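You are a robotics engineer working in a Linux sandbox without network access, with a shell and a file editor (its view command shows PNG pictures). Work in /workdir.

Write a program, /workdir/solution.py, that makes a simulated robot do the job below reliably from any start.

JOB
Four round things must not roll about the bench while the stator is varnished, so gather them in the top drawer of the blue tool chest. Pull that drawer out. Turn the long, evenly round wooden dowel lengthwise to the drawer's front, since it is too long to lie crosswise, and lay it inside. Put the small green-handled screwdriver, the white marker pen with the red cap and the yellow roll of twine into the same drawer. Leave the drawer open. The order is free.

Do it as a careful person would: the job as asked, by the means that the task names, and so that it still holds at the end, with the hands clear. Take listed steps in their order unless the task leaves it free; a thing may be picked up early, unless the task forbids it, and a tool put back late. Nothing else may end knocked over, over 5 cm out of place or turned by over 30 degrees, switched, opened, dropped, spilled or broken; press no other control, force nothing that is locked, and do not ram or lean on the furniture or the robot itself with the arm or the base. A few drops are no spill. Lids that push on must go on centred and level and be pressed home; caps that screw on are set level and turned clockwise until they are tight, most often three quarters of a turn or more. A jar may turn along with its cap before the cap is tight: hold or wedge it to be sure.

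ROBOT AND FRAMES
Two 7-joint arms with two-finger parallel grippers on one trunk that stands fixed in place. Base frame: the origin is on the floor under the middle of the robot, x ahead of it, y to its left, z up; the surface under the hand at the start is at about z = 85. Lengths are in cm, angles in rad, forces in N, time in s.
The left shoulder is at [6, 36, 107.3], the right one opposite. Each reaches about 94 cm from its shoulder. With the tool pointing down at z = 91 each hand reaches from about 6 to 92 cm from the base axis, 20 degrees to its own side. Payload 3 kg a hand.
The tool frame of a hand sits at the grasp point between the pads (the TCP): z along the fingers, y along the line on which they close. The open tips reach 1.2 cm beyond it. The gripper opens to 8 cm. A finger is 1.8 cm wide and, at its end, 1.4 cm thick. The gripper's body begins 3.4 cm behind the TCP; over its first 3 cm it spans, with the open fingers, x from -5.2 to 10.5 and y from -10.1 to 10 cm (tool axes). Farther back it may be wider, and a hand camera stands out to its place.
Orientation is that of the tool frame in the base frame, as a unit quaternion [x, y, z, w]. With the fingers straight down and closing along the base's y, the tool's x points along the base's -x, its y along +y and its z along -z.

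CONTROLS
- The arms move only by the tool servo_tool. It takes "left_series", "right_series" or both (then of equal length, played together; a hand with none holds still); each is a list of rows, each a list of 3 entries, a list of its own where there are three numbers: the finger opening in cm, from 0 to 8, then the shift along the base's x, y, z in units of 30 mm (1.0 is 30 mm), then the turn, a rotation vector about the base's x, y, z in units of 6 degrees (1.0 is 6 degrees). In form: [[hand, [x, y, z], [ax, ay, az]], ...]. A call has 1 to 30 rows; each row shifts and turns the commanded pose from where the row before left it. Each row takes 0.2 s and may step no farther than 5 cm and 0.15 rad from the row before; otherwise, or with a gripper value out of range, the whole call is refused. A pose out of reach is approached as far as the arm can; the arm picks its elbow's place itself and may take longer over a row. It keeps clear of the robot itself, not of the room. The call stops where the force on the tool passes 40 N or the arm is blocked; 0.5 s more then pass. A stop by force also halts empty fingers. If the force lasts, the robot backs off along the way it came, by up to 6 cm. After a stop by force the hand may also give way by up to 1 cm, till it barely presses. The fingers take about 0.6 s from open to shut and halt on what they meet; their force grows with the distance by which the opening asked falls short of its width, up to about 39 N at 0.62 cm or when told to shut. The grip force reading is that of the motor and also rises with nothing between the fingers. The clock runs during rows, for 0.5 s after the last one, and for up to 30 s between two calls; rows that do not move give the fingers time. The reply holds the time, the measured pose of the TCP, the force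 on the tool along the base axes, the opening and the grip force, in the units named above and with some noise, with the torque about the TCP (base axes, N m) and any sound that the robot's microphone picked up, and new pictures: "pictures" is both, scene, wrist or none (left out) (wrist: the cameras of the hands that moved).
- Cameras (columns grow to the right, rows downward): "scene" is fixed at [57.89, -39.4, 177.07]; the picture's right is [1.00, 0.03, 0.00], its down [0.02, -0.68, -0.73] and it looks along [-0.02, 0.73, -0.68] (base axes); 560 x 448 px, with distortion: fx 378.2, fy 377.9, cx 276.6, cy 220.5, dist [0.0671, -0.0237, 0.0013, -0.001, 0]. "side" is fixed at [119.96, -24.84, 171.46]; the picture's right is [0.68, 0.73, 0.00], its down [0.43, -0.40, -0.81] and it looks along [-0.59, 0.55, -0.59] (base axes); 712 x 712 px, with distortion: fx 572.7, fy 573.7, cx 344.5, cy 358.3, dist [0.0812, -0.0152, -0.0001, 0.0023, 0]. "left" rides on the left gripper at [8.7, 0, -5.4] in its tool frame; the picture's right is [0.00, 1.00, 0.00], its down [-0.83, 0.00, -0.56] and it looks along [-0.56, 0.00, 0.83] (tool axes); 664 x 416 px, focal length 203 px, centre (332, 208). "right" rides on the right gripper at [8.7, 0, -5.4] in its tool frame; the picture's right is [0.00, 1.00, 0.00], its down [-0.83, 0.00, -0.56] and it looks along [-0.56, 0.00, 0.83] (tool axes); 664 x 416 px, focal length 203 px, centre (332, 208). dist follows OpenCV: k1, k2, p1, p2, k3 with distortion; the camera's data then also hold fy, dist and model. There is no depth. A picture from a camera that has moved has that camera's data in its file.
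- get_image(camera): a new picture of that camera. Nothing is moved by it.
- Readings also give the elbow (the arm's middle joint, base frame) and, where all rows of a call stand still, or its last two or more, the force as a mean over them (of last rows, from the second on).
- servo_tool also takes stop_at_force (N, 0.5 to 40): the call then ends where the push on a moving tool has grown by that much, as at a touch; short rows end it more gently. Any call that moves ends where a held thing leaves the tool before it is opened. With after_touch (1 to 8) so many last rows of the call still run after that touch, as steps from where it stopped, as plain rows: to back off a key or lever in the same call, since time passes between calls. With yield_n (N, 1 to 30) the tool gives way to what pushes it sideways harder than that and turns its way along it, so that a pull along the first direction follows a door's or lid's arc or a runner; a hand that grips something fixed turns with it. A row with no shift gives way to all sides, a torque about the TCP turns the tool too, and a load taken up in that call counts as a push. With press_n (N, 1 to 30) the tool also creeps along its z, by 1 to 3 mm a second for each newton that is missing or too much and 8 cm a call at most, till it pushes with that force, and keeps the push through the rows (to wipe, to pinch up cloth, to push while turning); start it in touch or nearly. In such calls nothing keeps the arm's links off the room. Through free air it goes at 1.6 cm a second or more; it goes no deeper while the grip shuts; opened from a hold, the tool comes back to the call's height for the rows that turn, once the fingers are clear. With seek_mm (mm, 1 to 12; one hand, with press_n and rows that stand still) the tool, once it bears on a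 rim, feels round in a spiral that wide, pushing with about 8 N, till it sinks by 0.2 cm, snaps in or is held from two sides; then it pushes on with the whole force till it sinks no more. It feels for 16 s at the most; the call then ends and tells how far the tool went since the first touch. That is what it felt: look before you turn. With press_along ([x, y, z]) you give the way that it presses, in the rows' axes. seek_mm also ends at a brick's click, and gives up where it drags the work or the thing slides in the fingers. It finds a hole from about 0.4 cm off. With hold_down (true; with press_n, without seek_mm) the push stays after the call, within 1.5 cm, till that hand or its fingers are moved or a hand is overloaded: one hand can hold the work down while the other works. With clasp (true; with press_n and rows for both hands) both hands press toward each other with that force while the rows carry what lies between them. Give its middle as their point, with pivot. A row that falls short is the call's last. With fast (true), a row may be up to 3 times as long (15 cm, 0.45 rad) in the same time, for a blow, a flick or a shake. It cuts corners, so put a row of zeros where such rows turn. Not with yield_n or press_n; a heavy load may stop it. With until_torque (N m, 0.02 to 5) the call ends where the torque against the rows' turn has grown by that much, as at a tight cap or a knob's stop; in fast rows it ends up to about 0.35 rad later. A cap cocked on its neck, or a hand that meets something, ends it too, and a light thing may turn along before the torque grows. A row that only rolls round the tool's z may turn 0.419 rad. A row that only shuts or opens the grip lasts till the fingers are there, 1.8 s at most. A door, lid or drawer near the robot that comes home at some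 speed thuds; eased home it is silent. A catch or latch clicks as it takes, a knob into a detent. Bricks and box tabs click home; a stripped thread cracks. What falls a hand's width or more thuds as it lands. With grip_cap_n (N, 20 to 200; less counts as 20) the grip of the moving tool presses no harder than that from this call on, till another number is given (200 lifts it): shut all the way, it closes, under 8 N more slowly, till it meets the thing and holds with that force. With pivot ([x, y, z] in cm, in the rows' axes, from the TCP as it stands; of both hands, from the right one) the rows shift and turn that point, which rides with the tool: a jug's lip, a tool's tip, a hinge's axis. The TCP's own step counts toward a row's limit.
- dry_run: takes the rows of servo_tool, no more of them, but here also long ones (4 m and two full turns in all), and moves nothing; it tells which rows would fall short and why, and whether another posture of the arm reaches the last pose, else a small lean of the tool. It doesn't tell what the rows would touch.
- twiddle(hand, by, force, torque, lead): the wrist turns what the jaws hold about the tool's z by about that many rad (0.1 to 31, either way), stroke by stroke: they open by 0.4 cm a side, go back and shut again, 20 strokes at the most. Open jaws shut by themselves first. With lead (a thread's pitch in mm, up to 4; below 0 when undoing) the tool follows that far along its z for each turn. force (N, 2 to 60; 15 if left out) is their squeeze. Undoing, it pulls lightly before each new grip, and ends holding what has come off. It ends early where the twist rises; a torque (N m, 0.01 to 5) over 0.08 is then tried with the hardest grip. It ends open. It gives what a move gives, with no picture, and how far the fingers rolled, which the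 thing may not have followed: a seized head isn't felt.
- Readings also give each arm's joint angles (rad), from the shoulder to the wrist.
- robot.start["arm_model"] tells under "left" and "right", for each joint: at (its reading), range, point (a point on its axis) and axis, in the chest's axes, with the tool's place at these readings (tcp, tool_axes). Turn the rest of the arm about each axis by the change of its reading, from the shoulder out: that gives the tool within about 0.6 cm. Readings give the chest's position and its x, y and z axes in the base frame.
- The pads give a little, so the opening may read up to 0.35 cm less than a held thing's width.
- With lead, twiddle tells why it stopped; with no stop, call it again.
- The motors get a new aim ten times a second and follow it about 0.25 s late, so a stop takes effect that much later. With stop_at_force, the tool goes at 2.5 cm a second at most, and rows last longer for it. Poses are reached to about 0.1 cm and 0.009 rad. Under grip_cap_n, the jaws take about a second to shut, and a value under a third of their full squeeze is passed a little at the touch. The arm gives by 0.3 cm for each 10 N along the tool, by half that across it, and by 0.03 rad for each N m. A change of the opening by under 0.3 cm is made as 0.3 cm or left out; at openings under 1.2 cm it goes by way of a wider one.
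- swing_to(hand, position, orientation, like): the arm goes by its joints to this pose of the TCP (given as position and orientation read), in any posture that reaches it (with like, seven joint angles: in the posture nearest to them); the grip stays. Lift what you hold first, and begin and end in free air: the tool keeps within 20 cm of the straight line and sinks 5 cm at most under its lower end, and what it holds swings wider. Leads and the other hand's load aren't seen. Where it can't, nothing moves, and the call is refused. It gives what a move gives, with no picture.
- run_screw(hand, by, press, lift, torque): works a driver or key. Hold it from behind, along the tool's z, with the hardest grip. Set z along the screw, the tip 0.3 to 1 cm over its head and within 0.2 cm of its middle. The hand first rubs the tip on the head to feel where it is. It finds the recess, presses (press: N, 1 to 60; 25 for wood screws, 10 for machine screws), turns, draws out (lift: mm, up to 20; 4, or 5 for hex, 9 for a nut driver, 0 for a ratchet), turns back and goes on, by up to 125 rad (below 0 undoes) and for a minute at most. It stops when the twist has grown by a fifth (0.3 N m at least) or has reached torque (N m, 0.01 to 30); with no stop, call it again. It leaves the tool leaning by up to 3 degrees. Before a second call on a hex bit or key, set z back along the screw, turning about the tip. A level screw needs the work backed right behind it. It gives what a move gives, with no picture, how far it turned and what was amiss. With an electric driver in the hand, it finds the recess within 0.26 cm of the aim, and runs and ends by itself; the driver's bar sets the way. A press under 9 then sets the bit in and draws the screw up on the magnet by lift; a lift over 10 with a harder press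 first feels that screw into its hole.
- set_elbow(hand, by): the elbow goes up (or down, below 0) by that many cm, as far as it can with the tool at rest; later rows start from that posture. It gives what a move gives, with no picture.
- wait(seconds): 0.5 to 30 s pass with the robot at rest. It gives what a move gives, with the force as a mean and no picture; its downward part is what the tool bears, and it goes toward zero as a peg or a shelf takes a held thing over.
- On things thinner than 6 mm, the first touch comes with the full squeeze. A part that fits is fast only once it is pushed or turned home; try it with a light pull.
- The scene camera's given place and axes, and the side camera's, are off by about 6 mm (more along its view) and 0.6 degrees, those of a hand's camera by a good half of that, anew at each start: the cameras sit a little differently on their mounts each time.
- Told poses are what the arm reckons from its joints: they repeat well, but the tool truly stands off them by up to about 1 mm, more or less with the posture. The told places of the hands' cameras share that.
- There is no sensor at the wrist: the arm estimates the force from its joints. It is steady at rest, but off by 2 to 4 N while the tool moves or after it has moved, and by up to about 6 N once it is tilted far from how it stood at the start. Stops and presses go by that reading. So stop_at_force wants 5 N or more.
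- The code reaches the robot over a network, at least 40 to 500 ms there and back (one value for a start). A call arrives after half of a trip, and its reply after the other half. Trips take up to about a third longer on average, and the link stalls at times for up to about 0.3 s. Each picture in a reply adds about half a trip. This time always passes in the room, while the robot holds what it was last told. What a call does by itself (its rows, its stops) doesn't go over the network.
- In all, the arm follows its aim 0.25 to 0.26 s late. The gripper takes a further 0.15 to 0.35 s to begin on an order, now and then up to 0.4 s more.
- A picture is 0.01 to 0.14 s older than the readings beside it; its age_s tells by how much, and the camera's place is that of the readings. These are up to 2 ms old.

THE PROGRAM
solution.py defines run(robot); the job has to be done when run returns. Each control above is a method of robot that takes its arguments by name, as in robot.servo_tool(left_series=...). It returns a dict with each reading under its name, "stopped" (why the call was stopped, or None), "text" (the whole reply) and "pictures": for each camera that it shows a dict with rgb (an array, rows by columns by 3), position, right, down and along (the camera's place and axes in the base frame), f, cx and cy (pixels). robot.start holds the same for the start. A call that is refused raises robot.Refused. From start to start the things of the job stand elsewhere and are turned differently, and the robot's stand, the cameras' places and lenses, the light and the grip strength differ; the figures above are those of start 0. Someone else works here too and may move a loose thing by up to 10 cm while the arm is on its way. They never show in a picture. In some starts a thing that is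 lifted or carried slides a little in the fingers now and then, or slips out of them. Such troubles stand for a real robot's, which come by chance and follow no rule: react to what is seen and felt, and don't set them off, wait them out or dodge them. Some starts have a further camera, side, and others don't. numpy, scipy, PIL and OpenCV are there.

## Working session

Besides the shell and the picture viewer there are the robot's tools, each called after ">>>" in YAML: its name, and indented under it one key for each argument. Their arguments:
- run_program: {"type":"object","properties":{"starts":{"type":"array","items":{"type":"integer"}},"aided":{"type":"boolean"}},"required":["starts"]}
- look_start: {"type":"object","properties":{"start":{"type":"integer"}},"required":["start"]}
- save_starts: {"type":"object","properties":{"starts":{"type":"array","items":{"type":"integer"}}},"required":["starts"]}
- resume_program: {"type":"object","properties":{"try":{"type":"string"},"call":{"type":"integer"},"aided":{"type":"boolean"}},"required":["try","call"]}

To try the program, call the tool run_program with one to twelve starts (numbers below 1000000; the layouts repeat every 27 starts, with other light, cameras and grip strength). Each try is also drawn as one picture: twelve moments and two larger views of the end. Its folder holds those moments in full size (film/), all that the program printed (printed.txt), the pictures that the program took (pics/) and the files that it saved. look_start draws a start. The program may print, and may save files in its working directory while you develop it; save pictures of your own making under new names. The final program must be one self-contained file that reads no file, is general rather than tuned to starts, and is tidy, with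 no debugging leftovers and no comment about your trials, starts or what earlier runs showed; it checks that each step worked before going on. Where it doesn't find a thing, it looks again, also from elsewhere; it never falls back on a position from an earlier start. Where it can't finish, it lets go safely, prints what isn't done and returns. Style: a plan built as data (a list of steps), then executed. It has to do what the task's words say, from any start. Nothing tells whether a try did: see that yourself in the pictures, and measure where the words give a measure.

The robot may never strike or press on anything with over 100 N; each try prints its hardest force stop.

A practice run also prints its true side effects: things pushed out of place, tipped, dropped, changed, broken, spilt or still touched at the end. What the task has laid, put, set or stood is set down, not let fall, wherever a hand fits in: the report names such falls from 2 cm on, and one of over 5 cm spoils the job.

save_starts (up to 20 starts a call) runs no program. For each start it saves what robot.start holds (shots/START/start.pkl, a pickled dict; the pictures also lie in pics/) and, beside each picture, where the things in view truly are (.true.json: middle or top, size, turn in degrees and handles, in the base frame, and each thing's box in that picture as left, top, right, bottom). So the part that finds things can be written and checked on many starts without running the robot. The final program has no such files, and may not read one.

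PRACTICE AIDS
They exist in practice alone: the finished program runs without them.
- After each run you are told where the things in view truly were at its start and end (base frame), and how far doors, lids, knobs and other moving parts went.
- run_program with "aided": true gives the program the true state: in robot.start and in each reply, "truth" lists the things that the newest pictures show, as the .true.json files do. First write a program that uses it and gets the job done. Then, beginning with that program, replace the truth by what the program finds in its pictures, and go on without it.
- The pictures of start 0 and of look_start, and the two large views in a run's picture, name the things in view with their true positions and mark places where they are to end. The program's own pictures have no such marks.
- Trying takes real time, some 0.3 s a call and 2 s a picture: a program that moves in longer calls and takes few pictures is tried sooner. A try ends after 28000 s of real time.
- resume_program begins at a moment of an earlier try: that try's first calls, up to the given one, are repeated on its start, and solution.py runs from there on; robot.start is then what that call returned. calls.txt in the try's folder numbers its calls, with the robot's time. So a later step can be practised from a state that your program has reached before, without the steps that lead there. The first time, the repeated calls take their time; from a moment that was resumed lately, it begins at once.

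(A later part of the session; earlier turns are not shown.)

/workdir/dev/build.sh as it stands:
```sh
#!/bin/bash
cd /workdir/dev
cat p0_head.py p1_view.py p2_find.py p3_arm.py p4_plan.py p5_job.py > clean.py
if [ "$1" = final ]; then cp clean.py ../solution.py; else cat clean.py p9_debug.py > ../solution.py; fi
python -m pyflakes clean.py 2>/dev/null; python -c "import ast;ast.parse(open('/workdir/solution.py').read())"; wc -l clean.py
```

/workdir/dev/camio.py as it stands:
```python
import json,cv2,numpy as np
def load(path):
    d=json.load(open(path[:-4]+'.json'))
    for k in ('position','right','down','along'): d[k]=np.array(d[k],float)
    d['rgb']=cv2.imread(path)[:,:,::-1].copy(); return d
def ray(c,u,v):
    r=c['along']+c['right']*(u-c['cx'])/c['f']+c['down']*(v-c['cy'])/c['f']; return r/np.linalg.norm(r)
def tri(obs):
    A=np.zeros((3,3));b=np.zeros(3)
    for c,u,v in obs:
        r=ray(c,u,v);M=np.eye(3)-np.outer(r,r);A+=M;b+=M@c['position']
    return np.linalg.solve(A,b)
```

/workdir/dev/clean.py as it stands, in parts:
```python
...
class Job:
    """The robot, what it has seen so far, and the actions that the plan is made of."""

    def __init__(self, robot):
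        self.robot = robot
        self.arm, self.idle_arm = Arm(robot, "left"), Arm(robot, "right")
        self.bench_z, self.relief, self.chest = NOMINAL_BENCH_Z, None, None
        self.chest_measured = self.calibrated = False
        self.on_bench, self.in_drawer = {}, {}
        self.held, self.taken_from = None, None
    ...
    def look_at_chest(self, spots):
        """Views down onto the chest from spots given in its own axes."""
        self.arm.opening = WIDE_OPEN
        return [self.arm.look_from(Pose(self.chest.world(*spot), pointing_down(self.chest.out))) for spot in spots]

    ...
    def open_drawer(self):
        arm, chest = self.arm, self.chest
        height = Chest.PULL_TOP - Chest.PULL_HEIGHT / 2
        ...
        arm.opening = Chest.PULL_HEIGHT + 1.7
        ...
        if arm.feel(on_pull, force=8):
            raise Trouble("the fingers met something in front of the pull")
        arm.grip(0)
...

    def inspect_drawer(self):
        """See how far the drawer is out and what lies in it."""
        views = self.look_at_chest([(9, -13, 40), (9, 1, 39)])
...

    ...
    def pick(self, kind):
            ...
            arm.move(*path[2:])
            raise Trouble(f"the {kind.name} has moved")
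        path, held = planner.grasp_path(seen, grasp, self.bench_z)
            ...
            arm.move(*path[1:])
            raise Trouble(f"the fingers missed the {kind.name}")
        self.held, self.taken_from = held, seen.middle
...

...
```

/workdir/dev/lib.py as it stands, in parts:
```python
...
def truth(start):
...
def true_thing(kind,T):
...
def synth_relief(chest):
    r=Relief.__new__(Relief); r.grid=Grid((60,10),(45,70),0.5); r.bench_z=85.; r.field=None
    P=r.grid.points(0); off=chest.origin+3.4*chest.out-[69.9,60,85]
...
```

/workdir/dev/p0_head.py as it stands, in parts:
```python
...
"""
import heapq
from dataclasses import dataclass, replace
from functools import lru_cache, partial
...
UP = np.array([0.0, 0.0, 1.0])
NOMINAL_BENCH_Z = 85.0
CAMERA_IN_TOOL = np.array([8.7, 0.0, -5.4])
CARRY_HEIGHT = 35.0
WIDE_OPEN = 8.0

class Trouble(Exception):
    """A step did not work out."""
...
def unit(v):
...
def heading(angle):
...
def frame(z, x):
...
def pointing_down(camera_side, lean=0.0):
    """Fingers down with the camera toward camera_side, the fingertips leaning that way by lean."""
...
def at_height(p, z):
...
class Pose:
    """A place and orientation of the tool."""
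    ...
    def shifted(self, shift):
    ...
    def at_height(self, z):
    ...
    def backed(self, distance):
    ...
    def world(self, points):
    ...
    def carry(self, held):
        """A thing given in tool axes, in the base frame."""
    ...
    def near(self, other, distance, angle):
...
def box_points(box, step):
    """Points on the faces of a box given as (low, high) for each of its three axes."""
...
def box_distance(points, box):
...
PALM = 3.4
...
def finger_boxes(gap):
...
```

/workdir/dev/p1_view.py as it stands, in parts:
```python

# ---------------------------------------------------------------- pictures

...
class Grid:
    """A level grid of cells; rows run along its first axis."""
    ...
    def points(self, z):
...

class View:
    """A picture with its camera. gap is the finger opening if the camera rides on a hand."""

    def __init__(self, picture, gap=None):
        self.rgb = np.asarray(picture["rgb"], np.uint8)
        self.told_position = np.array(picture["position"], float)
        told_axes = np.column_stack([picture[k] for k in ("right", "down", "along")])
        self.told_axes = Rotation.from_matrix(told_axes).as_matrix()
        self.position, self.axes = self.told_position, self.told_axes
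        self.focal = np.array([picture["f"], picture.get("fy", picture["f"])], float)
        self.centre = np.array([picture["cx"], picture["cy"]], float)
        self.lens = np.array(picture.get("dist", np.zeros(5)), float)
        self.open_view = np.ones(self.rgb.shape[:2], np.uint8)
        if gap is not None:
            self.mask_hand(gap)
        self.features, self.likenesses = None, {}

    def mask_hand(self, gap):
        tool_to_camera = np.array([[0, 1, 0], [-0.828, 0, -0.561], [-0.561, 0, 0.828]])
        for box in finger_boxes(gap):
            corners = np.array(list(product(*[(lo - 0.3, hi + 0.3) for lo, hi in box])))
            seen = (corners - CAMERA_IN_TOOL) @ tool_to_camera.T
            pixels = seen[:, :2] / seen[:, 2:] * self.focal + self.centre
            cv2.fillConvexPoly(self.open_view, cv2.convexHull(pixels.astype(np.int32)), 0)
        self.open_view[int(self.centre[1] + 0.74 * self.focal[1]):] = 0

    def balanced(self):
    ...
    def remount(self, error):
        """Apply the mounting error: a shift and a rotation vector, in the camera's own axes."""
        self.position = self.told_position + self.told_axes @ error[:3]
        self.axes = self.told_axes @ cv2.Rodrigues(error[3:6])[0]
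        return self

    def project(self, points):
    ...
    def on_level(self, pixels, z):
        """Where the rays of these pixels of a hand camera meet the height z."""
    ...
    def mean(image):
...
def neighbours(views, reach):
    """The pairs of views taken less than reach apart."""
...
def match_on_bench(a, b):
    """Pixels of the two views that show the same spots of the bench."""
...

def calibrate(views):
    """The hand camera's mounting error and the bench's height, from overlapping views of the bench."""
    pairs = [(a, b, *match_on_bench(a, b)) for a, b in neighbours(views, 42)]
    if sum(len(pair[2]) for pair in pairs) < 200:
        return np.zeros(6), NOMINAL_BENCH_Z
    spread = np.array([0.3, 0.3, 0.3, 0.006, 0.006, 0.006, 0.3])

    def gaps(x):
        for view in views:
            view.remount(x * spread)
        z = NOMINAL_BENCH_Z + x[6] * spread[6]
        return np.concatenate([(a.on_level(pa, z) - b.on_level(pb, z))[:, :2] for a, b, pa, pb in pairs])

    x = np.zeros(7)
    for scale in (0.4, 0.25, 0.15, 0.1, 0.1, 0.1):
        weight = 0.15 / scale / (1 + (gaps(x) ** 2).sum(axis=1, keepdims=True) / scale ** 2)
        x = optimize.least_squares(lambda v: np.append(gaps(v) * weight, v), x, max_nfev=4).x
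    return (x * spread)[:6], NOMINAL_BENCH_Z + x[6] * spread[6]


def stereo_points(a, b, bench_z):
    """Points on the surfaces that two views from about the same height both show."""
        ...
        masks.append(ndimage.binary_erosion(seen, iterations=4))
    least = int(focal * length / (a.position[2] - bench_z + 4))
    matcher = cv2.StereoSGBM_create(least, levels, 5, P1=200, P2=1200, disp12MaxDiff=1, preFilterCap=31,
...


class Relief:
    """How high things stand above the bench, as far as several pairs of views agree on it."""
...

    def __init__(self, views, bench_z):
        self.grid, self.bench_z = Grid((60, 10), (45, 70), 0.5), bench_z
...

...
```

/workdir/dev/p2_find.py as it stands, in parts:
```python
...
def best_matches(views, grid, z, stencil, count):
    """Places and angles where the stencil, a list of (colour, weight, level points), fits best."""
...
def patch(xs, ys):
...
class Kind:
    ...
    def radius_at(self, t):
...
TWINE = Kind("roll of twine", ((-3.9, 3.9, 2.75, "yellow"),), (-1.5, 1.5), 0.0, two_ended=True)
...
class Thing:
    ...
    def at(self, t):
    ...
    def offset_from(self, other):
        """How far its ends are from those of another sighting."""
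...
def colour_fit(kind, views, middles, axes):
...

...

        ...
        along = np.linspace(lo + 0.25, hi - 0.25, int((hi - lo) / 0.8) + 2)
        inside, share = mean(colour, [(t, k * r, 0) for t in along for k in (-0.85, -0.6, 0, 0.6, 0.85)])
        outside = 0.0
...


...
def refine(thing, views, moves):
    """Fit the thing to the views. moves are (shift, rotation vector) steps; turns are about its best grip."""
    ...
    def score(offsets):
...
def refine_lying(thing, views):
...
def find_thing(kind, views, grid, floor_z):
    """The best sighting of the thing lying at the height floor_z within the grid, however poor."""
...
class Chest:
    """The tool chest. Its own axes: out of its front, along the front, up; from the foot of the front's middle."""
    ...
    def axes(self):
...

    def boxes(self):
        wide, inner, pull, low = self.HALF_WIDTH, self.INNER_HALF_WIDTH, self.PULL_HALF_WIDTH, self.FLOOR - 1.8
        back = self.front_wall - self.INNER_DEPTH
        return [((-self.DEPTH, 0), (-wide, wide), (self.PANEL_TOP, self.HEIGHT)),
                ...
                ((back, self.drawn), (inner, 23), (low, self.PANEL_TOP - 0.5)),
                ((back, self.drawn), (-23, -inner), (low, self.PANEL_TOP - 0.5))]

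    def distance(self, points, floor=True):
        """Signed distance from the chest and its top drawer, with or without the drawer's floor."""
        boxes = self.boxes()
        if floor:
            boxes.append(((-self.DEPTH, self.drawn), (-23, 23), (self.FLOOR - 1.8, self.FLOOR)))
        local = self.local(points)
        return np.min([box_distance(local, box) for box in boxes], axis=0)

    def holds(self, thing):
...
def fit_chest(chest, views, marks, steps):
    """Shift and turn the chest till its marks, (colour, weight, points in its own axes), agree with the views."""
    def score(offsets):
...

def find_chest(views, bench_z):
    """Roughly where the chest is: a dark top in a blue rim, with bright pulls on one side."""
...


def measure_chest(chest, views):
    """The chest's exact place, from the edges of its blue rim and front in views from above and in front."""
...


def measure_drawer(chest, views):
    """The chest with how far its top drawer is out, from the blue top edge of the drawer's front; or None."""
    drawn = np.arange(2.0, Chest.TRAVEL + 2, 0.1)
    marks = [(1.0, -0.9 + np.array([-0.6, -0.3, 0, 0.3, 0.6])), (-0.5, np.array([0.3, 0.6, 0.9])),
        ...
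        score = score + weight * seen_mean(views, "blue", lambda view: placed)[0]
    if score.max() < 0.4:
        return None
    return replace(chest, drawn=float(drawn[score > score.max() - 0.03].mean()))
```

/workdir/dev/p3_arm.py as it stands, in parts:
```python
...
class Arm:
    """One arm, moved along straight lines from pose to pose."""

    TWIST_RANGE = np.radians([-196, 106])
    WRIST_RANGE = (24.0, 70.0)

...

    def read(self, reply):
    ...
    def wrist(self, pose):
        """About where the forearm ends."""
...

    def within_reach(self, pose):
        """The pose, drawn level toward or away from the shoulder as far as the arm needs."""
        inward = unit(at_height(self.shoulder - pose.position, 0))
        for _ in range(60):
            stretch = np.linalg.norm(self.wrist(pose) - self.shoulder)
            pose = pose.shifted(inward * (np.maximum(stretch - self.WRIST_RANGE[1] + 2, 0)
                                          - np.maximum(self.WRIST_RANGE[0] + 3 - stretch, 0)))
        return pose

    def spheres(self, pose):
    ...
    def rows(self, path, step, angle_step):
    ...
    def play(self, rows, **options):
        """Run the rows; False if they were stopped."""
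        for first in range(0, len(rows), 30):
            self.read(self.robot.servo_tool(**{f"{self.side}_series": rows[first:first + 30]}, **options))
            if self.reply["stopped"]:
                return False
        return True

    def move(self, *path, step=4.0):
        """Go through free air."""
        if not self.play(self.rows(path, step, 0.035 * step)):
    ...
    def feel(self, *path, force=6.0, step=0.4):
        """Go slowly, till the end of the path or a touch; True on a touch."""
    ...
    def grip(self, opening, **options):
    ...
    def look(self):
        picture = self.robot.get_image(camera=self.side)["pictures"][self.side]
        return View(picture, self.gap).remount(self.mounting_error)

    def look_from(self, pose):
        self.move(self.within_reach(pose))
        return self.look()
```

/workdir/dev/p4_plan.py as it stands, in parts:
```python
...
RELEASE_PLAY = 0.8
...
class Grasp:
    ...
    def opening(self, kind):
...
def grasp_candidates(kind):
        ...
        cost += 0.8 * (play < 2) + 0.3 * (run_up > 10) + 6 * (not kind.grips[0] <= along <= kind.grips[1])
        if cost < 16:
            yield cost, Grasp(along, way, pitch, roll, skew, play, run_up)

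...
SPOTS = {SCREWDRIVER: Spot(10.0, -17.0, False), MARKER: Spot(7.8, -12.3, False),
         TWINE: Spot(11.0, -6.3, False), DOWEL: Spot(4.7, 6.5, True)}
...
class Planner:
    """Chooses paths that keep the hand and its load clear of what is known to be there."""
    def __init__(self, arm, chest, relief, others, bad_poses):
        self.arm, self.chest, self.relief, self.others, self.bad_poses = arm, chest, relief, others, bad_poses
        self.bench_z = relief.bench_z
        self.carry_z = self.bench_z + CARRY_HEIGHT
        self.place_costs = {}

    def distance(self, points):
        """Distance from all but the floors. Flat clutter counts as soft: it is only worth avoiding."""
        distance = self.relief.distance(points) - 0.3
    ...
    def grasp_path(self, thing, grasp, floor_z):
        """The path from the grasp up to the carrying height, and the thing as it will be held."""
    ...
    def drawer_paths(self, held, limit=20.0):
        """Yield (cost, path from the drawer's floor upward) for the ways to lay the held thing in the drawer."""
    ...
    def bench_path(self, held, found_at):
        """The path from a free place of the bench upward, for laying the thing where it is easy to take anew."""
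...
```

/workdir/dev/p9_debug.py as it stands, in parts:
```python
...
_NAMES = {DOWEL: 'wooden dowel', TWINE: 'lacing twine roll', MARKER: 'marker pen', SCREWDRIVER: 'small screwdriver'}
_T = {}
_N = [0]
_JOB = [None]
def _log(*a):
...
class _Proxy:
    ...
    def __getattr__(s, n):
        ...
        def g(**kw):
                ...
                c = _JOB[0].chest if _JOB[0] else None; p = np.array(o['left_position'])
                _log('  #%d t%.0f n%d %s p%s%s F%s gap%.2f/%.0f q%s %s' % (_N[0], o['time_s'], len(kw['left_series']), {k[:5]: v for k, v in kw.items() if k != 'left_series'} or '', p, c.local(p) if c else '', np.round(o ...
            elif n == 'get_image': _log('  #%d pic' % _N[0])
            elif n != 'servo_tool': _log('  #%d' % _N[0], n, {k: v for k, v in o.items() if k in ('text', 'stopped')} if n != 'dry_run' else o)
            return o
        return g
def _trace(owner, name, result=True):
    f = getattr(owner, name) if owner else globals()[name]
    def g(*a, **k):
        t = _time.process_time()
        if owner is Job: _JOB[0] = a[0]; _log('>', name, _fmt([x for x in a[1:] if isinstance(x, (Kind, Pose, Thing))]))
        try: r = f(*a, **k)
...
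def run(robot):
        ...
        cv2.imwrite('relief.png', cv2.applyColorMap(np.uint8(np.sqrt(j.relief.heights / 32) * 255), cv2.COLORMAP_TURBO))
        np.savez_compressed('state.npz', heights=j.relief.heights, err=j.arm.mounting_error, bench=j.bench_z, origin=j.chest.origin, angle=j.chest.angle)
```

View /workdir/view/a.png

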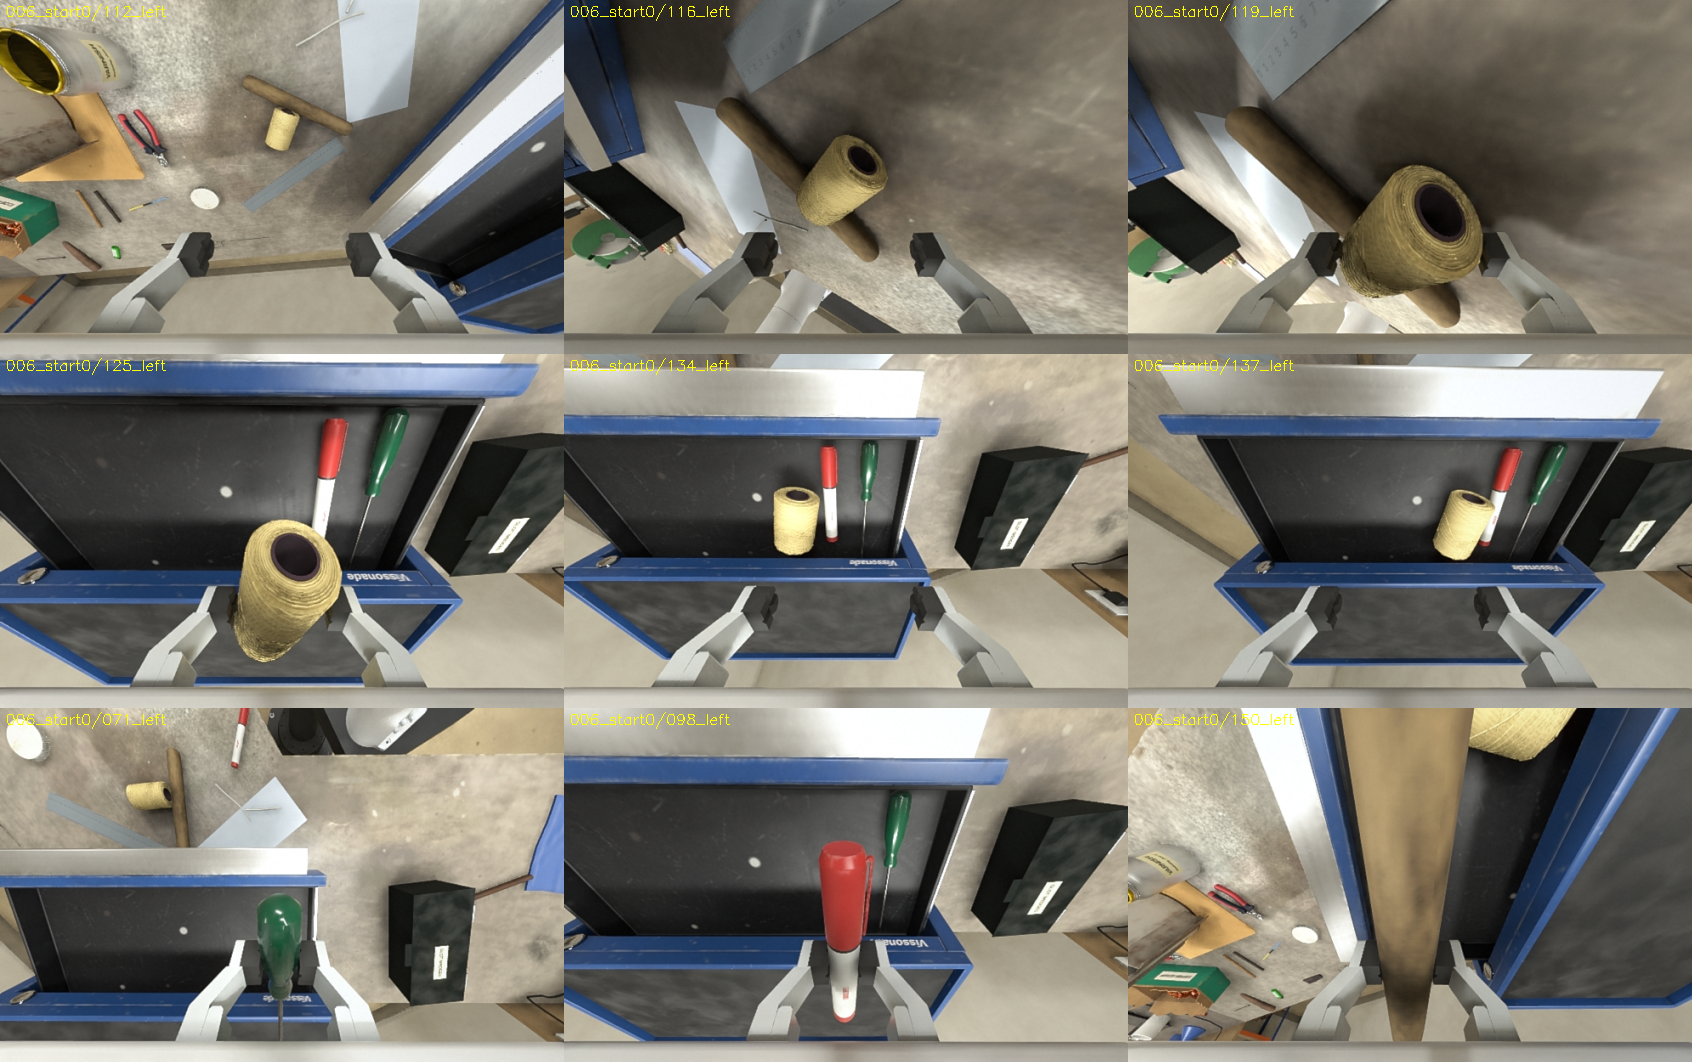

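```bash
cd /workdir/dev
python - <<'E'
import re
s=open('p0_head.py').read()
s=s.replace('NOMINAL_BENCH_Z = 85.0','BENCH_Z = 85.0').replace('CARRY_HEIGHT = 35.0','CARRY_Z = BENCH_Z + 35.0')
s=s.replace('import heapq\n','import copy\nimport heapq\n')
open('p0_head.py','w').write(s)

s=open('p1_view.py').read()
s=s.replace('NOMINAL_BENCH_Z','BENCH_Z')
i=s.index('def calibrate'); j=s.index('def stereo_points')
s=s[:i]+'''def calibrate(views):
    """The hand camera's mounting error, from overlapping views of the bench."""
    pairs = [(a, b, *match_on_bench(a, b)) for a, b in neighbours(views, 42)]
    if sum(len(pair[2]) for pair in pairs) < 200:
        return np.zeros(6)
    spread = np.array([0.3, 0.3, 0.3, 0.006, 0.006, 0.006])

    def gaps(x):
        for view in views:
            view.remount(x * spread)
        return np.concatenate([(a.on_level(pa, BENCH_Z) - b.on_level(pb, BENCH_Z))[:, :2] for a, b, pa, pb in pairs])

    x = np.zeros(6)
    for scale in (0.4, 0.25, 0.15, 0.1, 0.1, 0.1):
        weight = 0.15 / scale / (1 + (gaps(x) ** 2).sum(axis=1, keepdims=True) / scale ** 2)
        x = optimize.least_squares(lambda v: np.append(gaps(v) * weight, v), x, max_nfev=4).x
    return x * spread


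'''+s[j:]
s=s.replace('def stereo_points(a, b, bench_z):','def stereo_points(a, b):').replace('a.position[2] - bench_z + 4','a.position[2] - BENCH_Z + 4')
i=s.index('    def __init__(self, views, bench_z):'); j=s.index('    def distance(self, points):\n        cell')
s=s[:i]+'''    def __init__(self, views):
        self.grid = Grid((60, 10), (45, 70), 0.5)
        maps = [self.height_map(stereo_points(*pair)) for a, b in neighbours(views, 19) for pair in ((a, b), (b, a))]
        maps = np.sort(maps + [np.full(self.grid.shape, -9.0)] * 5, axis=0)
        agreed = (maps[4:] - maps[:-4] < 0.4 + 0.08 * maps[4:]) & (maps[2:-2] > 4)
        tall = np.where(agreed, maps[2:-2], 0).max(axis=0)
        count = (maps > -9).sum(axis=0)
        usual = np.take_along_axis(maps, (-1 - count // 2)[None], axis=0)[0] * (count >= 4)
        heights = np.maximum(tall, np.where(usual > 0.8, usual, 0))
        self.heights = ndimage.grey_opening(heights, (2, 2))
        self.field = None

    def height_map(self, points):
        index = np.round(self.grid.index(points)).astype(int)
        heights = points[:, 2] - BENCH_Z
        good = ((index >= 0) & (index < self.grid.shape)).all(axis=1) & (heights < self.TALLEST)
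        result = np.full(self.grid.shape, -9.0)
        np.maximum.at(result, tuple(index[good].T), heights[good])
        return result

    def leave_out(self, body, margin):
        """Drop what belongs to a body whose shape is known."""
        tops = self.grid.points(BENCH_Z) + self.heights[..., None] * UP
        self.heights[body.distance(tops) < margin] = 0
        self.field = None

'''+s[j:]
s=s.replace('self.bench_z','BENCH_Z')
s=s.replace('''            seen = (corners - CAMERA_IN_TOOL) @ tool_to_camera.T
            pixels = seen[:, :2] / seen[:, 2:] * self.focal + self.centre
            cv2.fillConvexPoly(self.open_view, cv2.convexHull(pixels.astype(np.int32)), 0)
        self.open_view[int(self.centre[1] + 0.74 * self.focal[1]):] = 0
''','''            self.mask(self.position + (corners - CAMERA_IN_TOOL) @ tool_to_camera.T @ self.axes.T)
        self.open_view[int(self.centre[1] + 0.74 * self.focal[1]):] = 0

    def mask(self, points):
        """Leave out what a convex body with these points hides."""
        pixels = self.project(points[(points - self.position) @ self.axes[:, 2] > 1])
        if len(pixels):
            cv2.fillConvexPoly(self.open_view, cv2.convexHull(pixels.astype(np.int32)), 0)

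    def past(self, chest):
        """The view without the part that the chest hides."""
        view = copy.copy(self)
        view.open_view = self.open_view.copy()
        for box in chest.boxes():
            view.mask(chest.origin + box_points(box, 4.0) @ chest.axes.T)
        return view
''')
open('p1_view.py','w').write(s)

s=open('p2_find.py').read()
s=s.replace('for k in (-0.85, -0.6, 0, 0.6, 0.85)]','for k in (-0.85, -0.55, 0.55, 0.85)]')
s=s.replace('''                ((back, self.drawn), (-23, -inner), (low, self.PANEL_TOP - 0.5))]

    def distance(self, points, floor=True):
        """Signed distance from the chest and its top drawer, with or without the drawer's floor."""
        boxes = self.boxes()
        if floor:
            boxes.append(((-self.DEPTH, self.drawn), (-23, 23), (self.FLOOR - 1.8, self.FLOOR)))
        local = self.local(points)
        return np.min([box_distance(local, box) for box in boxes], axis=0)
''','''                ((back, self.drawn), (-23, -inner), (low, self.PANEL_TOP - 0.5)),
                ((back, self.drawn), (-23, 23), (low, self.FLOOR))]

    def distance(self, points, floor=True):
        """Signed distance from the chest and its top drawer, with or without the drawer's floor."""
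        local = self.local(points)
        return np.min([box_distance(local, box) for box in self.boxes()[:None if floor else -1]], axis=0)
''')
s=s.replace('''    def boxes(self):
''','''    def boxes(self):
        """Its solid parts in its own axes, the top drawer's floor last."""
''')
i=s.index('def find_chest'); j=s.index('def measure_chest')
s=s[:i]+'''def find_chest(views, seen_from):
    """Roughly where the chest is: a dark top in a blue rim, with its front toward seen_from."""
    c = Chest
    half_depth, across = c.DEPTH / 2 - c.RIM / 2, c.HALF_WIDTH - c.RIM / 2
    rim = np.vstack([patch((-half_depth, half_depth), np.linspace(-across, across, 40)),
                     patch(np.linspace(-half_depth, half_depth, 25), (-across, across))])
    mat = patch(np.linspace(2 - half_depth, half_depth - 2, 10), np.linspace(2 - across, across - 2, 20))
    stencil = [("blue", 1.0, rim), ("dark", 1.0, mat), ("blue", -1.0, mat)]
    marks = [(colour, weight, [(x - c.DEPTH / 2, y, c.HEIGHT) for x, y in points]) for colour, weight, points in stencil]
    pulls = [(c.PULL_REACH - 0.4, y, c.PULL_TOP - 0.5 - k * c.PULL_SPACING) for y in range(-18, 19, 3) for k in range(3)]
    sightings = []
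    for place, angle in best_matches(views, Grid((65, 20), (65, 100), 1.0), BENCH_Z + c.HEIGHT, stencil, 3):
        facing = angle if heading(angle) @ (seen_from - place) > 0 else angle + np.pi
        guess = Chest(at_height(place + heading(facing) * c.DEPTH / 2, BENCH_Z), facing)
        guess = fit_chest(guess, views, marks, (1.0, 1.0, 0.035))
        in_front = [view for view in views if guess.local(view.position)[0] > 10] or views
        sightings.append(fit_chest(guess, in_front, marks + [("metal", 0.7, pulls), ("blue", -0.7, pulls)],
                                   (0.01, 0.01, 0.001)))
    return max(sightings, key=lambda chest: chest.fit)


'''+s[j:]
s=s.replace("drawn = np.arange(2.0, Chest.TRAVEL + 2, 0.1)","drawn = np.arange(3.0, Chest.TRAVEL + 2, 0.1)")
open('p2_find.py','w').write(s)

s=open('p3_arm.py').read()
s=s.replace('''    def within_reach(self, pose):
        """The pose, drawn level toward or away from the shoulder as far as the arm needs."""
        inward = unit(at_height(self.shoulder - pose.position, 0))
        for _ in range(60):
            stretch = np.linalg.norm(self.wrist(pose) - self.shoulder)
            pose = pose.shifted(inward * (np.maximum(stretch - self.WRIST_RANGE[1] + 2, 0)
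                                          - np.maximum(self.WRIST_RANGE[0] + 3 - stretch, 0)))
        return pose
''','''    def within_reach(self, pose, margin=3.0):
        """The pose, shifted level toward or away from the shoulder till it is that far within reach."""
        inward = unit(at_height(self.shoulder - pose.position, 0))
        for _ in range(20):
            stretch = np.linalg.norm(self.wrist(pose) - self.shoulder)
            pose = pose.shifted(inward * (stretch - np.clip(stretch, *(self.WRIST_RANGE + [margin, -margin]))))
        return pose
''').replace('WRIST_RANGE = (24.0, 70.0)','WRIST_RANGE = np.array([22.0, 70.0])')
s=s.replace('''        """Run the rows; False if they were stopped."""
        for first in range(0, len(rows), 30):
            self.read(self.robot.servo_tool(**{f"{self.side}_series": rows[first:first + 30]}, **options))
            if self.reply["stopped"]:
                return False
        return True
''','''        """Run the rows; False if they were stopped."""
        for first in range(0, len(rows), 30):
            self.read(self.robot.servo_tool(**{f"{self.side}_series": rows[first:first + 30]}, **options))
            if self.reply["stopped"]:
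                return False
            if any("out of reach" in reading for reading in self.reply):
                raise Trouble(f"a pose is out of the {self.side} arm's reach")
        return True
''')
open('p3_arm.py','w').write(s)

s=open('p4_plan.py').read()
s=s.replace('''        self.bench_z = relief.bench_z
        self.carry_z = self.bench_z + CARRY_HEIGHT
''','').replace('self.bench_z','BENCH_Z').replace('self.carry_z','CARRY_Z')
s=s.replace('''        if cost < 16:''','''        if cost < 16 and not (skew and kind is TWINE):''')
open('p4_plan.py','w').write(s)
E
cat > p5_job.py <<'E'


# ---------------------------------------------------------------- the job

# Where the hand stands to survey the bench (x, y), and which way its camera looks (degrees).
SURVEY = [(44, 44, 45), (42, 33, 15), (40, 22, 0), (41, 11, 0), (38, 0, -10), (39, -10, -20), (36, -20, -30),
          (45, -17, -35), (52, -8, -60), (57, 3, -90), (60, 14, -135), (60, 26, -170), (56, 36, -150)]
SURVEY_Z = BENCH_Z + 39.0
RIGHT_ARM_PARKED = np.array([20.0, -58.0, 138.0])
BENCH_AREA = Grid((60, 15), (42, 65), 0.4)
CLEAR_FIT = 0.5


class Job:
    """The robot, what it has seen so far, and the actions that the plan is made of."""

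    def __init__(self, robot):
        self.robot = robot
        self.arm, self.idle_arm = Arm(robot, "left"), Arm(robot, "right")
        self.relief = self.chest = self.held = self.taken_from = None
        self.chest_measured = False
        self.on_bench, self.in_drawer = {}, {}
        self.way_out, self.bad_poses = [], []

    def planner(self, kind):
        others = [thing for things in (self.on_bench, self.in_drawer) for thing in things.values()
                  if thing.kind is not kind]
        return Planner(self.arm, self.chest, self.relief, others, self.bad_poses)

    # ---- looking

    def survey(self):
        """Look over the whole bench for its relief, the chest and the things that are not yet in the drawer."""
        arm = self.arm
        views = [arm.look_from(Pose(np.array([x, y, SURVEY_Z]), pointing_down(-heading(np.radians(degrees)))))
                 for x, y, degrees in SURVEY]
        if not self.chest_measured:
            arm.mounting_error = calibrate(views)
            views = [view.remount(arm.mounting_error) for view in views]
            fixed = [View(self.robot.get_image(camera=name)["pictures"][name])
                     for name in self.robot.start["pictures"] if name in ("scene", "side")]
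            self.chest = find_chest(fixed + views, np.mean([view.position for view in views], axis=0))
        views = [view.past(self.chest) for view in views]
        relief = Relief(views)
        relief.leave_out(self.chest, 4.0)
        for kind in SPOTS:
            if kind not in self.in_drawer:
                self.on_bench[kind] = thing = find_thing(kind, views, BENCH_AREA, BENCH_Z)
                if thing.fit > CLEAR_FIT:
                    relief.leave_out(thing, 1.2 + 0.5 * kind.radius)
        self.relief = relief

    def look_at_chest(self, spots):
        """Views down onto the chest from spots given in its own axes."""
        return [self.arm.look_from(Pose(self.chest.world(*spot), pointing_down(self.chest.out))) for spot in spots]

    def measure(self):
        chest = measure_chest(self.chest, self.look_at_chest([(22, -4, 42), (14, -16, 46), (12, 2, 42)]))
        if chest.fit < 0.35:
            self.relief = None
            raise Trouble("the tool chest was not seen clearly")
        self.chest, self.chest_measured = chest, True

    def inspect_drawer(self):
        """See how far the drawer is out and what lies in it."""
        views = self.look_at_chest([(9, -13, 40), (9, 1, 39)])
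        drawn = measure_drawer(self.chest, views).drawn
        if abs(drawn - self.chest.drawn) > 1:
            self.chest = replace(self.chest, drawn=min(drawn, Chest.TRAVEL))
        chest = self.chest
        floor = Grid(chest.world(chest.front_wall - 9, 0, 0), (9, Chest.INNER_HALF_WIDTH), 0.3, chest.angle)
        sightings = [find_thing(kind, views, floor, chest.floor_z) for kind in SPOTS]
        self.in_drawer = {thing.kind: thing for thing in sightings if thing.fit > CLEAR_FIT and chest.holds(thing)}
        for kind in self.in_drawer:
            self.on_bench.pop(kind, None)

    def sight_near(self, kind, place):
        """The thing as seen from above that place, from one side or another; None if it is not there."""
        toward_shoulder = unit(at_height(self.arm.shoulder - place, 0))
        for side, back in ((toward_shoulder, 4), (self.chest.out, 10)):
            view = self.arm.look_from(Pose(at_height(place + back * side, CARRY_Z), pointing_down(side)))
            thing = find_thing(kind, [view.past(self.chest)], Grid(place, (18, 18), 0.3), BENCH_Z)
            if thing.fit > CLEAR_FIT:
                self.on_bench[kind] = thing
                return thing
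        return None

    def sight(self, kind):
        thing = kind in self.on_bench and self.sight_near(kind, self.on_bench[kind].middle)
        if not thing:
            self.survey()
            thing = self.sight_near(kind, self.on_bench[kind].middle)
        if not thing:
            raise Trouble(f"the {kind.name} was not found")
        return thing

    # ---- acting

    def park(self):
        self.idle_arm.move(Pose(RIGHT_ARM_PARKED, self.idle_arm.pose.axes))

    def leave(self):
        """Go back up into free air along the way that was noted on coming."""
        while self.way_out:
            self.arm.move(self.way_out[0], step=2.0)
            self.way_out.pop(0)

    def open_drawer(self):
        arm, chest = self.arm, self.chest
        on_pull = Pose(chest.world(chest.drawn + Chest.PULL_REACH - 0.5, 0, Chest.PULL_TOP - Chest.PULL_HEIGHT / 2),
                       frame(-chest.out, -chest.side))
        turning = arm.within_reach(on_pull.backed(Chest.TRAVEL - chest.drawn + 6).at_height(CARRY_Z + 3), 20)
        upright = Pose(turning.position, pointing_down(-chest.side))
        arm.opening = Chest.PULL_HEIGHT + 1.7
        arm.move(upright, turning, on_pull.backed(9), on_pull.backed(4))
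        self.way_out = [on_pull.backed(9), turning, upright]
        if arm.feel(on_pull, force=8):
            self.chest_measured = False
            raise Trouble("the fingers met something in front of the pull")
        start = arm.pose
        arm.grip(0)
        gripped = abs(arm.gap - Chest.PULL_HEIGHT) < 0.6
        if gripped and arm.play(arm.rows([start.backed(Chest.TRAVEL - chest.drawn - 0.8)], 0.5, 0.1),
                                stop_at_force=25, yield_n=8):
            arm.feel(arm.pose.backed(2.0), force=8, step=0.15)
        pulled = (arm.pose.position - start.position) @ chest.out
        self.chest = replace(chest, drawn=min(Chest.TRAVEL, chest.drawn + pulled))
        arm.grip(Chest.PULL_HEIGHT + 1.7)
        self.way_out = [arm.pose.backed(5), turning, upright]
        self.leave()
        self.inspect_drawer()

    def pick(self, kind):
        """Take the thing up. True if it is held so that it can go straight into the drawer."""
        arm, thing = self.arm, self.sight(kind)
        planner = self.planner(kind)
        grasp, direct = planner.grasp(thing, BENCH_Z)
        path, _ = planner.grasp_path(thing, grasp, BENCH_Z)
        arm.opening = grasp.opening(kind)
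        arm.move(path[-1])
        self.way_out = path[2:]
        if arm.feel(*path[-2:0:-1], force=12, step=1.0):
            self.bad_poses.append(path[0])
            raise Trouble(f"the hand met something on its way to the {kind.name}")
        seen = refine_lying(thing, [arm.look()])
        if seen.fit < 0.4 or seen.offset_from(thing) > 1.3:
            raise Trouble(f"the {kind.name} has moved")
        seen = replace(seen, middle=seen.at(0.6 * (thing.middle - seen.middle) @ seen.axis))
        path, _ = planner.grasp_path(seen, grasp, BENCH_Z)
        self.way_out = path[1:]
        if arm.feel(path[0].backed(5), path[0]):
            if not arm.pose.near(path[0], 0.6, 0.1):
                self.bad_poses.append(path[0])
                raise Trouble(f"the fingers met something beside the {kind.name}")
            arm.move(arm.pose.shifted(0.2 * UP))
        held = grasp.held(seen, arm.pose)
        arm.grip(0)
        if abs(arm.gap - 2 * kind.radius_at(grasp.along)) > 0.7:
            arm.grip(grasp.opening(kind))
            raise Trouble(f"the fingers missed the {kind.name}")
        self.held, self.taken_from = held, seen.middle
        self.look_at_load()
        self.leave()
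        self.look_at_load()
        return direct

    def look_at_load(self):
        arm = self.arm
        thing, none = arm.pose.carry(self.held), np.zeros(3)
        refine(thing, [arm.look()], [(0.6 * thing.axis, none), (none, 0.06 * arm.pose.axes[:, 1])])

    def lay(self, path):
        """Follow the path down till the held thing lies on its floor, let go and rise."""
        arm, width = self.arm, 2 * self.held.kind.radius
        arm.move(path[-1], step=2.5)
        self.way_out = path[2:]
        if arm.feel(*path[-2:0:-1], path[0].shifted(0.7 * UP), force=8):
            self.bad_poses.append(path[0])
            raise Trouble(f"the {self.held.kind.name} met something on its way down")
        arm.feel(path[0].shifted(-0.8 * UP), force=5, step=0.12)
        self.look_at_load()
        arm.grip(width + RELEASE_PLAY)
        self.held = None
        self.way_out = [arm.pose.shifted(4 * UP), arm.pose.at_height(CARRY_Z)]
        self.leave()

    def stow(self, kind):
        for _ in range(3):
            if self.held or self.pick(kind):
                break
            path = self.planner(kind).bench_path(self.held, self.taken_from)
            self.on_bench[kind] = path[0].carry(self.held)
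            self.lay(path)
        _, path = next(self.planner(kind).drawer_paths(self.held))
        self.arm.move(path[-1], step=2.5)
        self.look_at_load()
        self.lay(path)
        self.inspect_drawer()

    def recover(self):
        if self.held and self.arm.gap < 0.2:
            self.on_bench[self.held.kind] = replace(self.held, middle=at_height(self.arm.pose.position, BENCH_Z))
            self.held = None
            self.leave()
            self.inspect_drawer()
        self.leave()


def run(robot):
    job = Job(robot)
    job.park()
    job.survey()
    job.measure()
    job.open_drawer()
    for kind in SPOTS:
        for _ in range(4):
            try:
                if kind not in job.in_drawer:
                    job.stow(kind)
            except Trouble as trouble:
                print(trouble)
                job.recover()
E
python - <<'E'
s=open('p3_arm.py').read()
s=s.replace('''    def look_from(self, pose):
''','''    def look_from(self, pose):
        self.opening = WIDE_OPEN
''')
open('p3_arm.py','w').write(s)
s=open('p2_find.py').read()
s=s.replace('''from the blue top edge of the drawer's front; or None."""''','''from the blue top edge of the drawer's front."""''')
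s=s.replace('''    if score.max() < 0.4:
        return None
    return replace(chest, drawn=float(drawn[score > score.max() - 0.03].mean()))''','''    return replace(chest, drawn=float(drawn[score > score.max() - 0.03].mean()) if score.max() > 0.4 else 0.0)''')
open('p2_find.py','w').write(s)
s=open('p9_debug.py').read()
s=s.replace("elif n == 'get_image': _log('  #%d pic' % _N[0])","""elif n == 'get_image':
                if kw['camera'] == 'left': _K[0] += 1
                j = _JOB[0]; h = j.held if j else None; t = _T.get(_NAMES[h.kind]) if h else None
                _log('  #%d pic k%d' % (_N[0], _K[0]))
                if t: _log('  TRUE inhand k%d' % _K[0], (np.array(t['centre']) - j.arm.pose.position) @ j.arm.pose.axes, {k: v for k, v in t.items() if k not in ('name', 'centre', 'box', 'size', 'handles', 'kind')})
                for nm, t in _T.items():
                    if nm in _NAMES.values():
                        if nm in _P and np.linalg.norm(np.array(t['centre']) - _P[nm]) > 0.45 and not (h and _NAMES[h.kind] == nm): _log('  TRUE moved', nm, _P[nm], '->', np.array(t['centre']), t['yaw'])
                        _P[nm] = np.array(t['centre'])""")
s=s.replace("_N = [0]","_N = [0]; _K = [0]; _P = {}")
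s=s.replace("bench=j.bench_z, ","")
s=s.replace("o['stopped'] or ''), *[","(o['stopped'] or '').replace('the force on the tool changed by as much as was asked', 'TOUCH')[:110]), *[v for k, v in o.items() if 'reach' in k], *[")
open('p9_debug.py','w').write(s)
s=open('lib.py').read()
s=s.replace(" r.bench_z=85.;","")
open('lib.py','w').write(s)
E
./build.sh
cat > t9.py <<'E'
from lib import *
ims=[]
for run,st in (('006_start0',0),('006_start7',7),('006_start13',13),('006_start21',21)):
    V=[View(camio.load(f),8.0) for f in sorted(glob.glob(f'../runs/{run}/pics/*_left.png'))]; T=truth(st)
    e=calibrate(V[1:14]); [v.remount(e) for v in V]
    fixed=[View(camio.load(f)) for f in glob.glob(f'../runs/{run}/pics/000_s*.png')]
    c=find_chest(fixed+V[1:14],np.mean([v.position for v in V[1:14]],axis=0)); c2=measure_chest(c,V[14:17]); h=np.array(T['top tool chest drawer']['handles'][0])
    print(run,e[:3],np.degrees(e[3:]),c.local(h)-[3.4,0,24.2],'%.2f'%c.fit,c2.local(h)-[3.4,0,24.2],'%.2f %.2f'%(np.degrees(c2.angle)%360,c2.fit))
    R=Relief([v.past(c) for v in V[1:14]]); R.leave_out(c,4)
    for k in SPOTS: R.leave_out(true_thing(k,T),1.2+0.5*k.radius)
    ims.append(cv2.resize(cv2.applyColorMap(np.uint8(np.sqrt(R.heights/32)*255),cv2.COLORMAP_TURBO),None,fx=1.6,fy=1.6))
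cv2.imwrite('../view/a.png',np.hstack(ims))
E
python t9.py
```

```text
1365 clean.py
006_start0 [ 0.18 -0.04 -0.05] [ 0.24  0.1  -0.13] [-0.87 -0.94  0.  ] 0.81 [-0.07  0.54  0.  ] 238.73 0.55
006_start7 [ 0.16 -0.34  0.31] [0.31 0.12 0.09] [-1.06  0.43  0.  ] 0.84 [0.68 0.51 0.  ] 238.87 0.52
006_start13 [-0.16  0.31 -1.07] [-0.06  0.18  0.15] [-0.42 -0.16  0.  ] 0.89 [-0.    0.25  0.  ] 238.76 0.56
006_start21 [ 0.06  0.15 -0.45] [ 0.08  0.29 -0.14] [ 0.41 -0.48  0.  ] 0.79 [-0.    0.23  0.  ] 238.77 0.57
```

View /workdir/view/a.png

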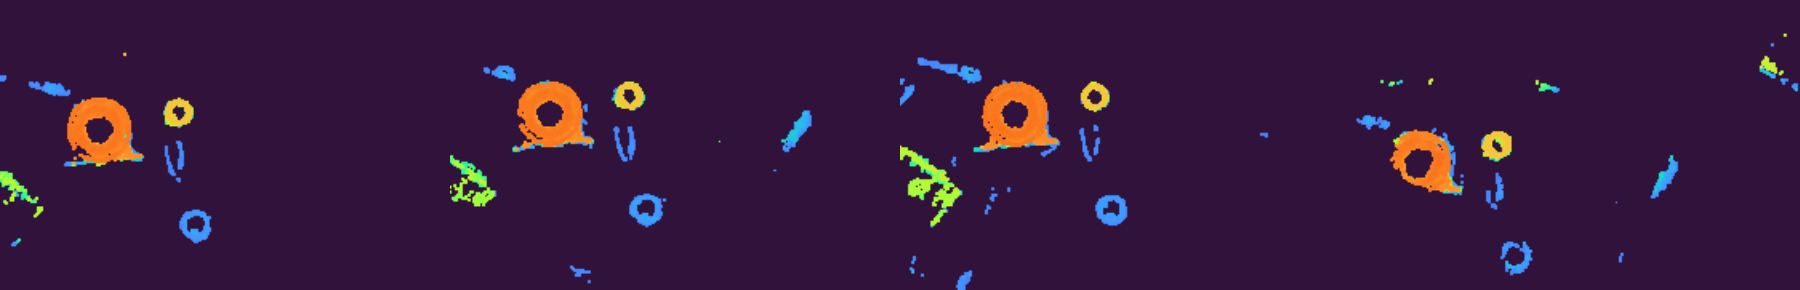

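```bash
cd /workdir/dev
python - <<'E'
s=open('p1_view.py').read()
i=s.index('class View:'); j=s.index('    def mask(self')
s=s[:i]+'''class View:
    """A picture with its camera. gap is the finger opening if the camera rides on a hand."""

    def __init__(self, picture, gap=None, mounting_error=np.zeros(6)):
        self.picture, self.gap = picture, gap
        self.rgb = np.asarray(picture["rgb"], np.uint8)
        self.told_position = np.array(picture["position"], float)
        told_axes = np.column_stack([picture[k] for k in ("right", "down", "along")])
        self.told_axes = Rotation.from_matrix(told_axes).as_matrix()
        self.remount(mounting_error)
        self.focal = np.array([picture["f"], picture.get("fy", picture["f"])], float)
        self.centre = np.array([picture["cx"], picture["cy"]], float)
        self.lens = np.array(picture.get("dist", np.zeros(5)), float)
        self.open_view = np.ones(self.rgb.shape[:2], np.uint8)
        if gap is not None:
            self.mask_hand()
        self.features, self.likenesses = None, {}

    def mask_hand(self):
        tool_axes = self.told_axes @ TOOL_IN_CAMERA
        tool = Pose(self.told_position - tool_axes @ CAMERA_IN_TOOL, tool_axes)
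        for box in finger_boxes(self.gap) + [((-2, 2), (-14, 14), (-6, -PALM))]:
            self.mask(tool.world(np.array(list(product(*[(lo - 0.25, hi + 0.25) for lo, hi in box])))))

'''+s[j:]
s=s.replace('''        self.axes = self.told_axes @ cv2.Rodrigues(error[3:6])[0]
        return self
''','''        self.axes = self.told_axes @ cv2.Rodrigues(error[3:])[0]
''')
s=s.replace('spread = np.array([0.3, 0.3, 0.3,','spread = np.array([0.3, 0.3, 0.6,')
open('p1_view.py','w').write(s)
s=open('p0_head.py').read()
s=s.replace('CARRY_Z = BENCH_Z + 35.0\n','').replace('BENCH_Z = 85.0\n','BENCH_Z = 85.0\nCARRY_Z = BENCH_Z + 35.0\n')
s=s.replace('WIDE_OPEN = 8.0','TOOL_IN_CAMERA = np.array([[0, 1, 0], [-0.828, 0, -0.561], [-0.561, 0, 0.828]])\nWIDE_OPEN = 8.0')
open('p0_head.py','w').write(s)
s=open('p3_arm.py').read()
s=s.replace('View(picture, self.gap).remount(self.mounting_error)','View(picture, self.gap, self.mounting_error)')
open('p3_arm.py','w').write(s)
s=open('p5_job.py').read()
s=s.replace('[view.remount(arm.mounting_error) for view in views]','[View(view.picture, view.gap, arm.mounting_error) for view in views]')
open('p5_job.py','w').write(s)
E
./build.sh
cat > t10.py <<'E'
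from lib import *
ims=[]
for run,st in (('006_start0',0),('006_start7',7),('006_start13',13)):
    V=[View(camio.load(f),8.0) for f in sorted(glob.glob(f'../runs/{run}/pics/*_left.png'))[:14]]
    e=calibrate(V[1:14]); print(e)
    im=V[3].rgb[:,:,::-1].copy(); im=cv2.resize(im,None,fx=2,fy=2,interpolation=cv2.INTER_CUBIC)
    for err,col in ((np.zeros(6),(0,0,255)),(e,(0,255,0))):
        v=View(V[3].picture,8.0,err); m=cv2.resize(v.open_view,None,fx=2,fy=2,interpolation=cv2.INTER_NEAREST)
        cv2.drawContours(im,cv2.findContours(m,cv2.RETR_LIST,cv2.CHAIN_APPROX_NONE)[0],-1,col,1)
    ims.append(im[480:,120:1208])
cv2.imwrite('../view/a.png',np.vstack(ims))
E
python t10.py
```

```text
1365 clean.py
[ 0.18 -0.04 -0.05  0.    0.   -0.  ]
[ 0.16 -0.34  0.32  0.01  0.    0.  ]
[-0.16  0.31 -1.08 -0.    0.    0.  ]
```

View /workdir/view/a.png

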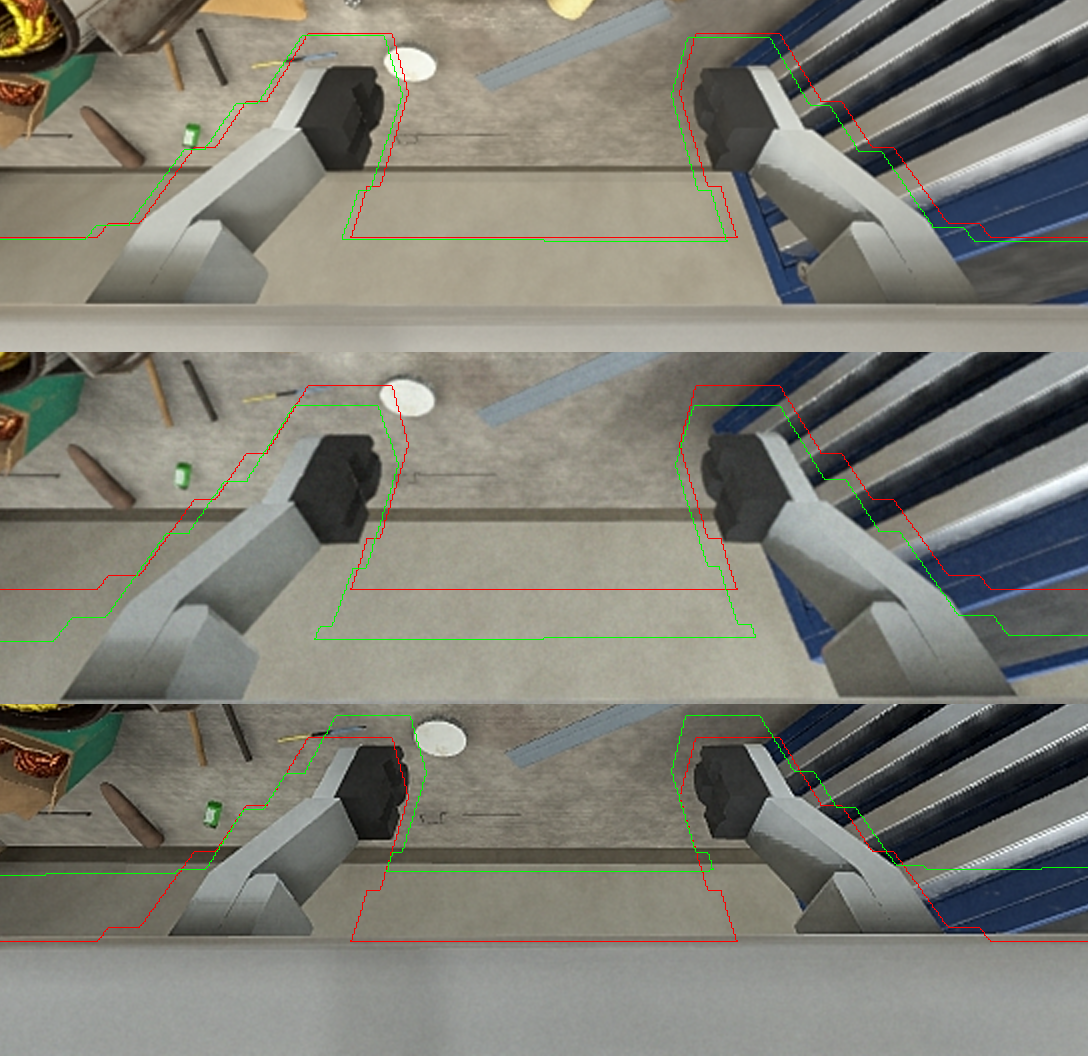

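```bash
cd /workdir/dev; sed -i 's/\[((-2, 2), (-14, 14), (-6, -PALM))\]/[((-1.6, 1.6), (-14, 14), (-6, -PALM - 0.5))]/' p1_view.py; ./build.sh
```

```text
1365 clean.py
```

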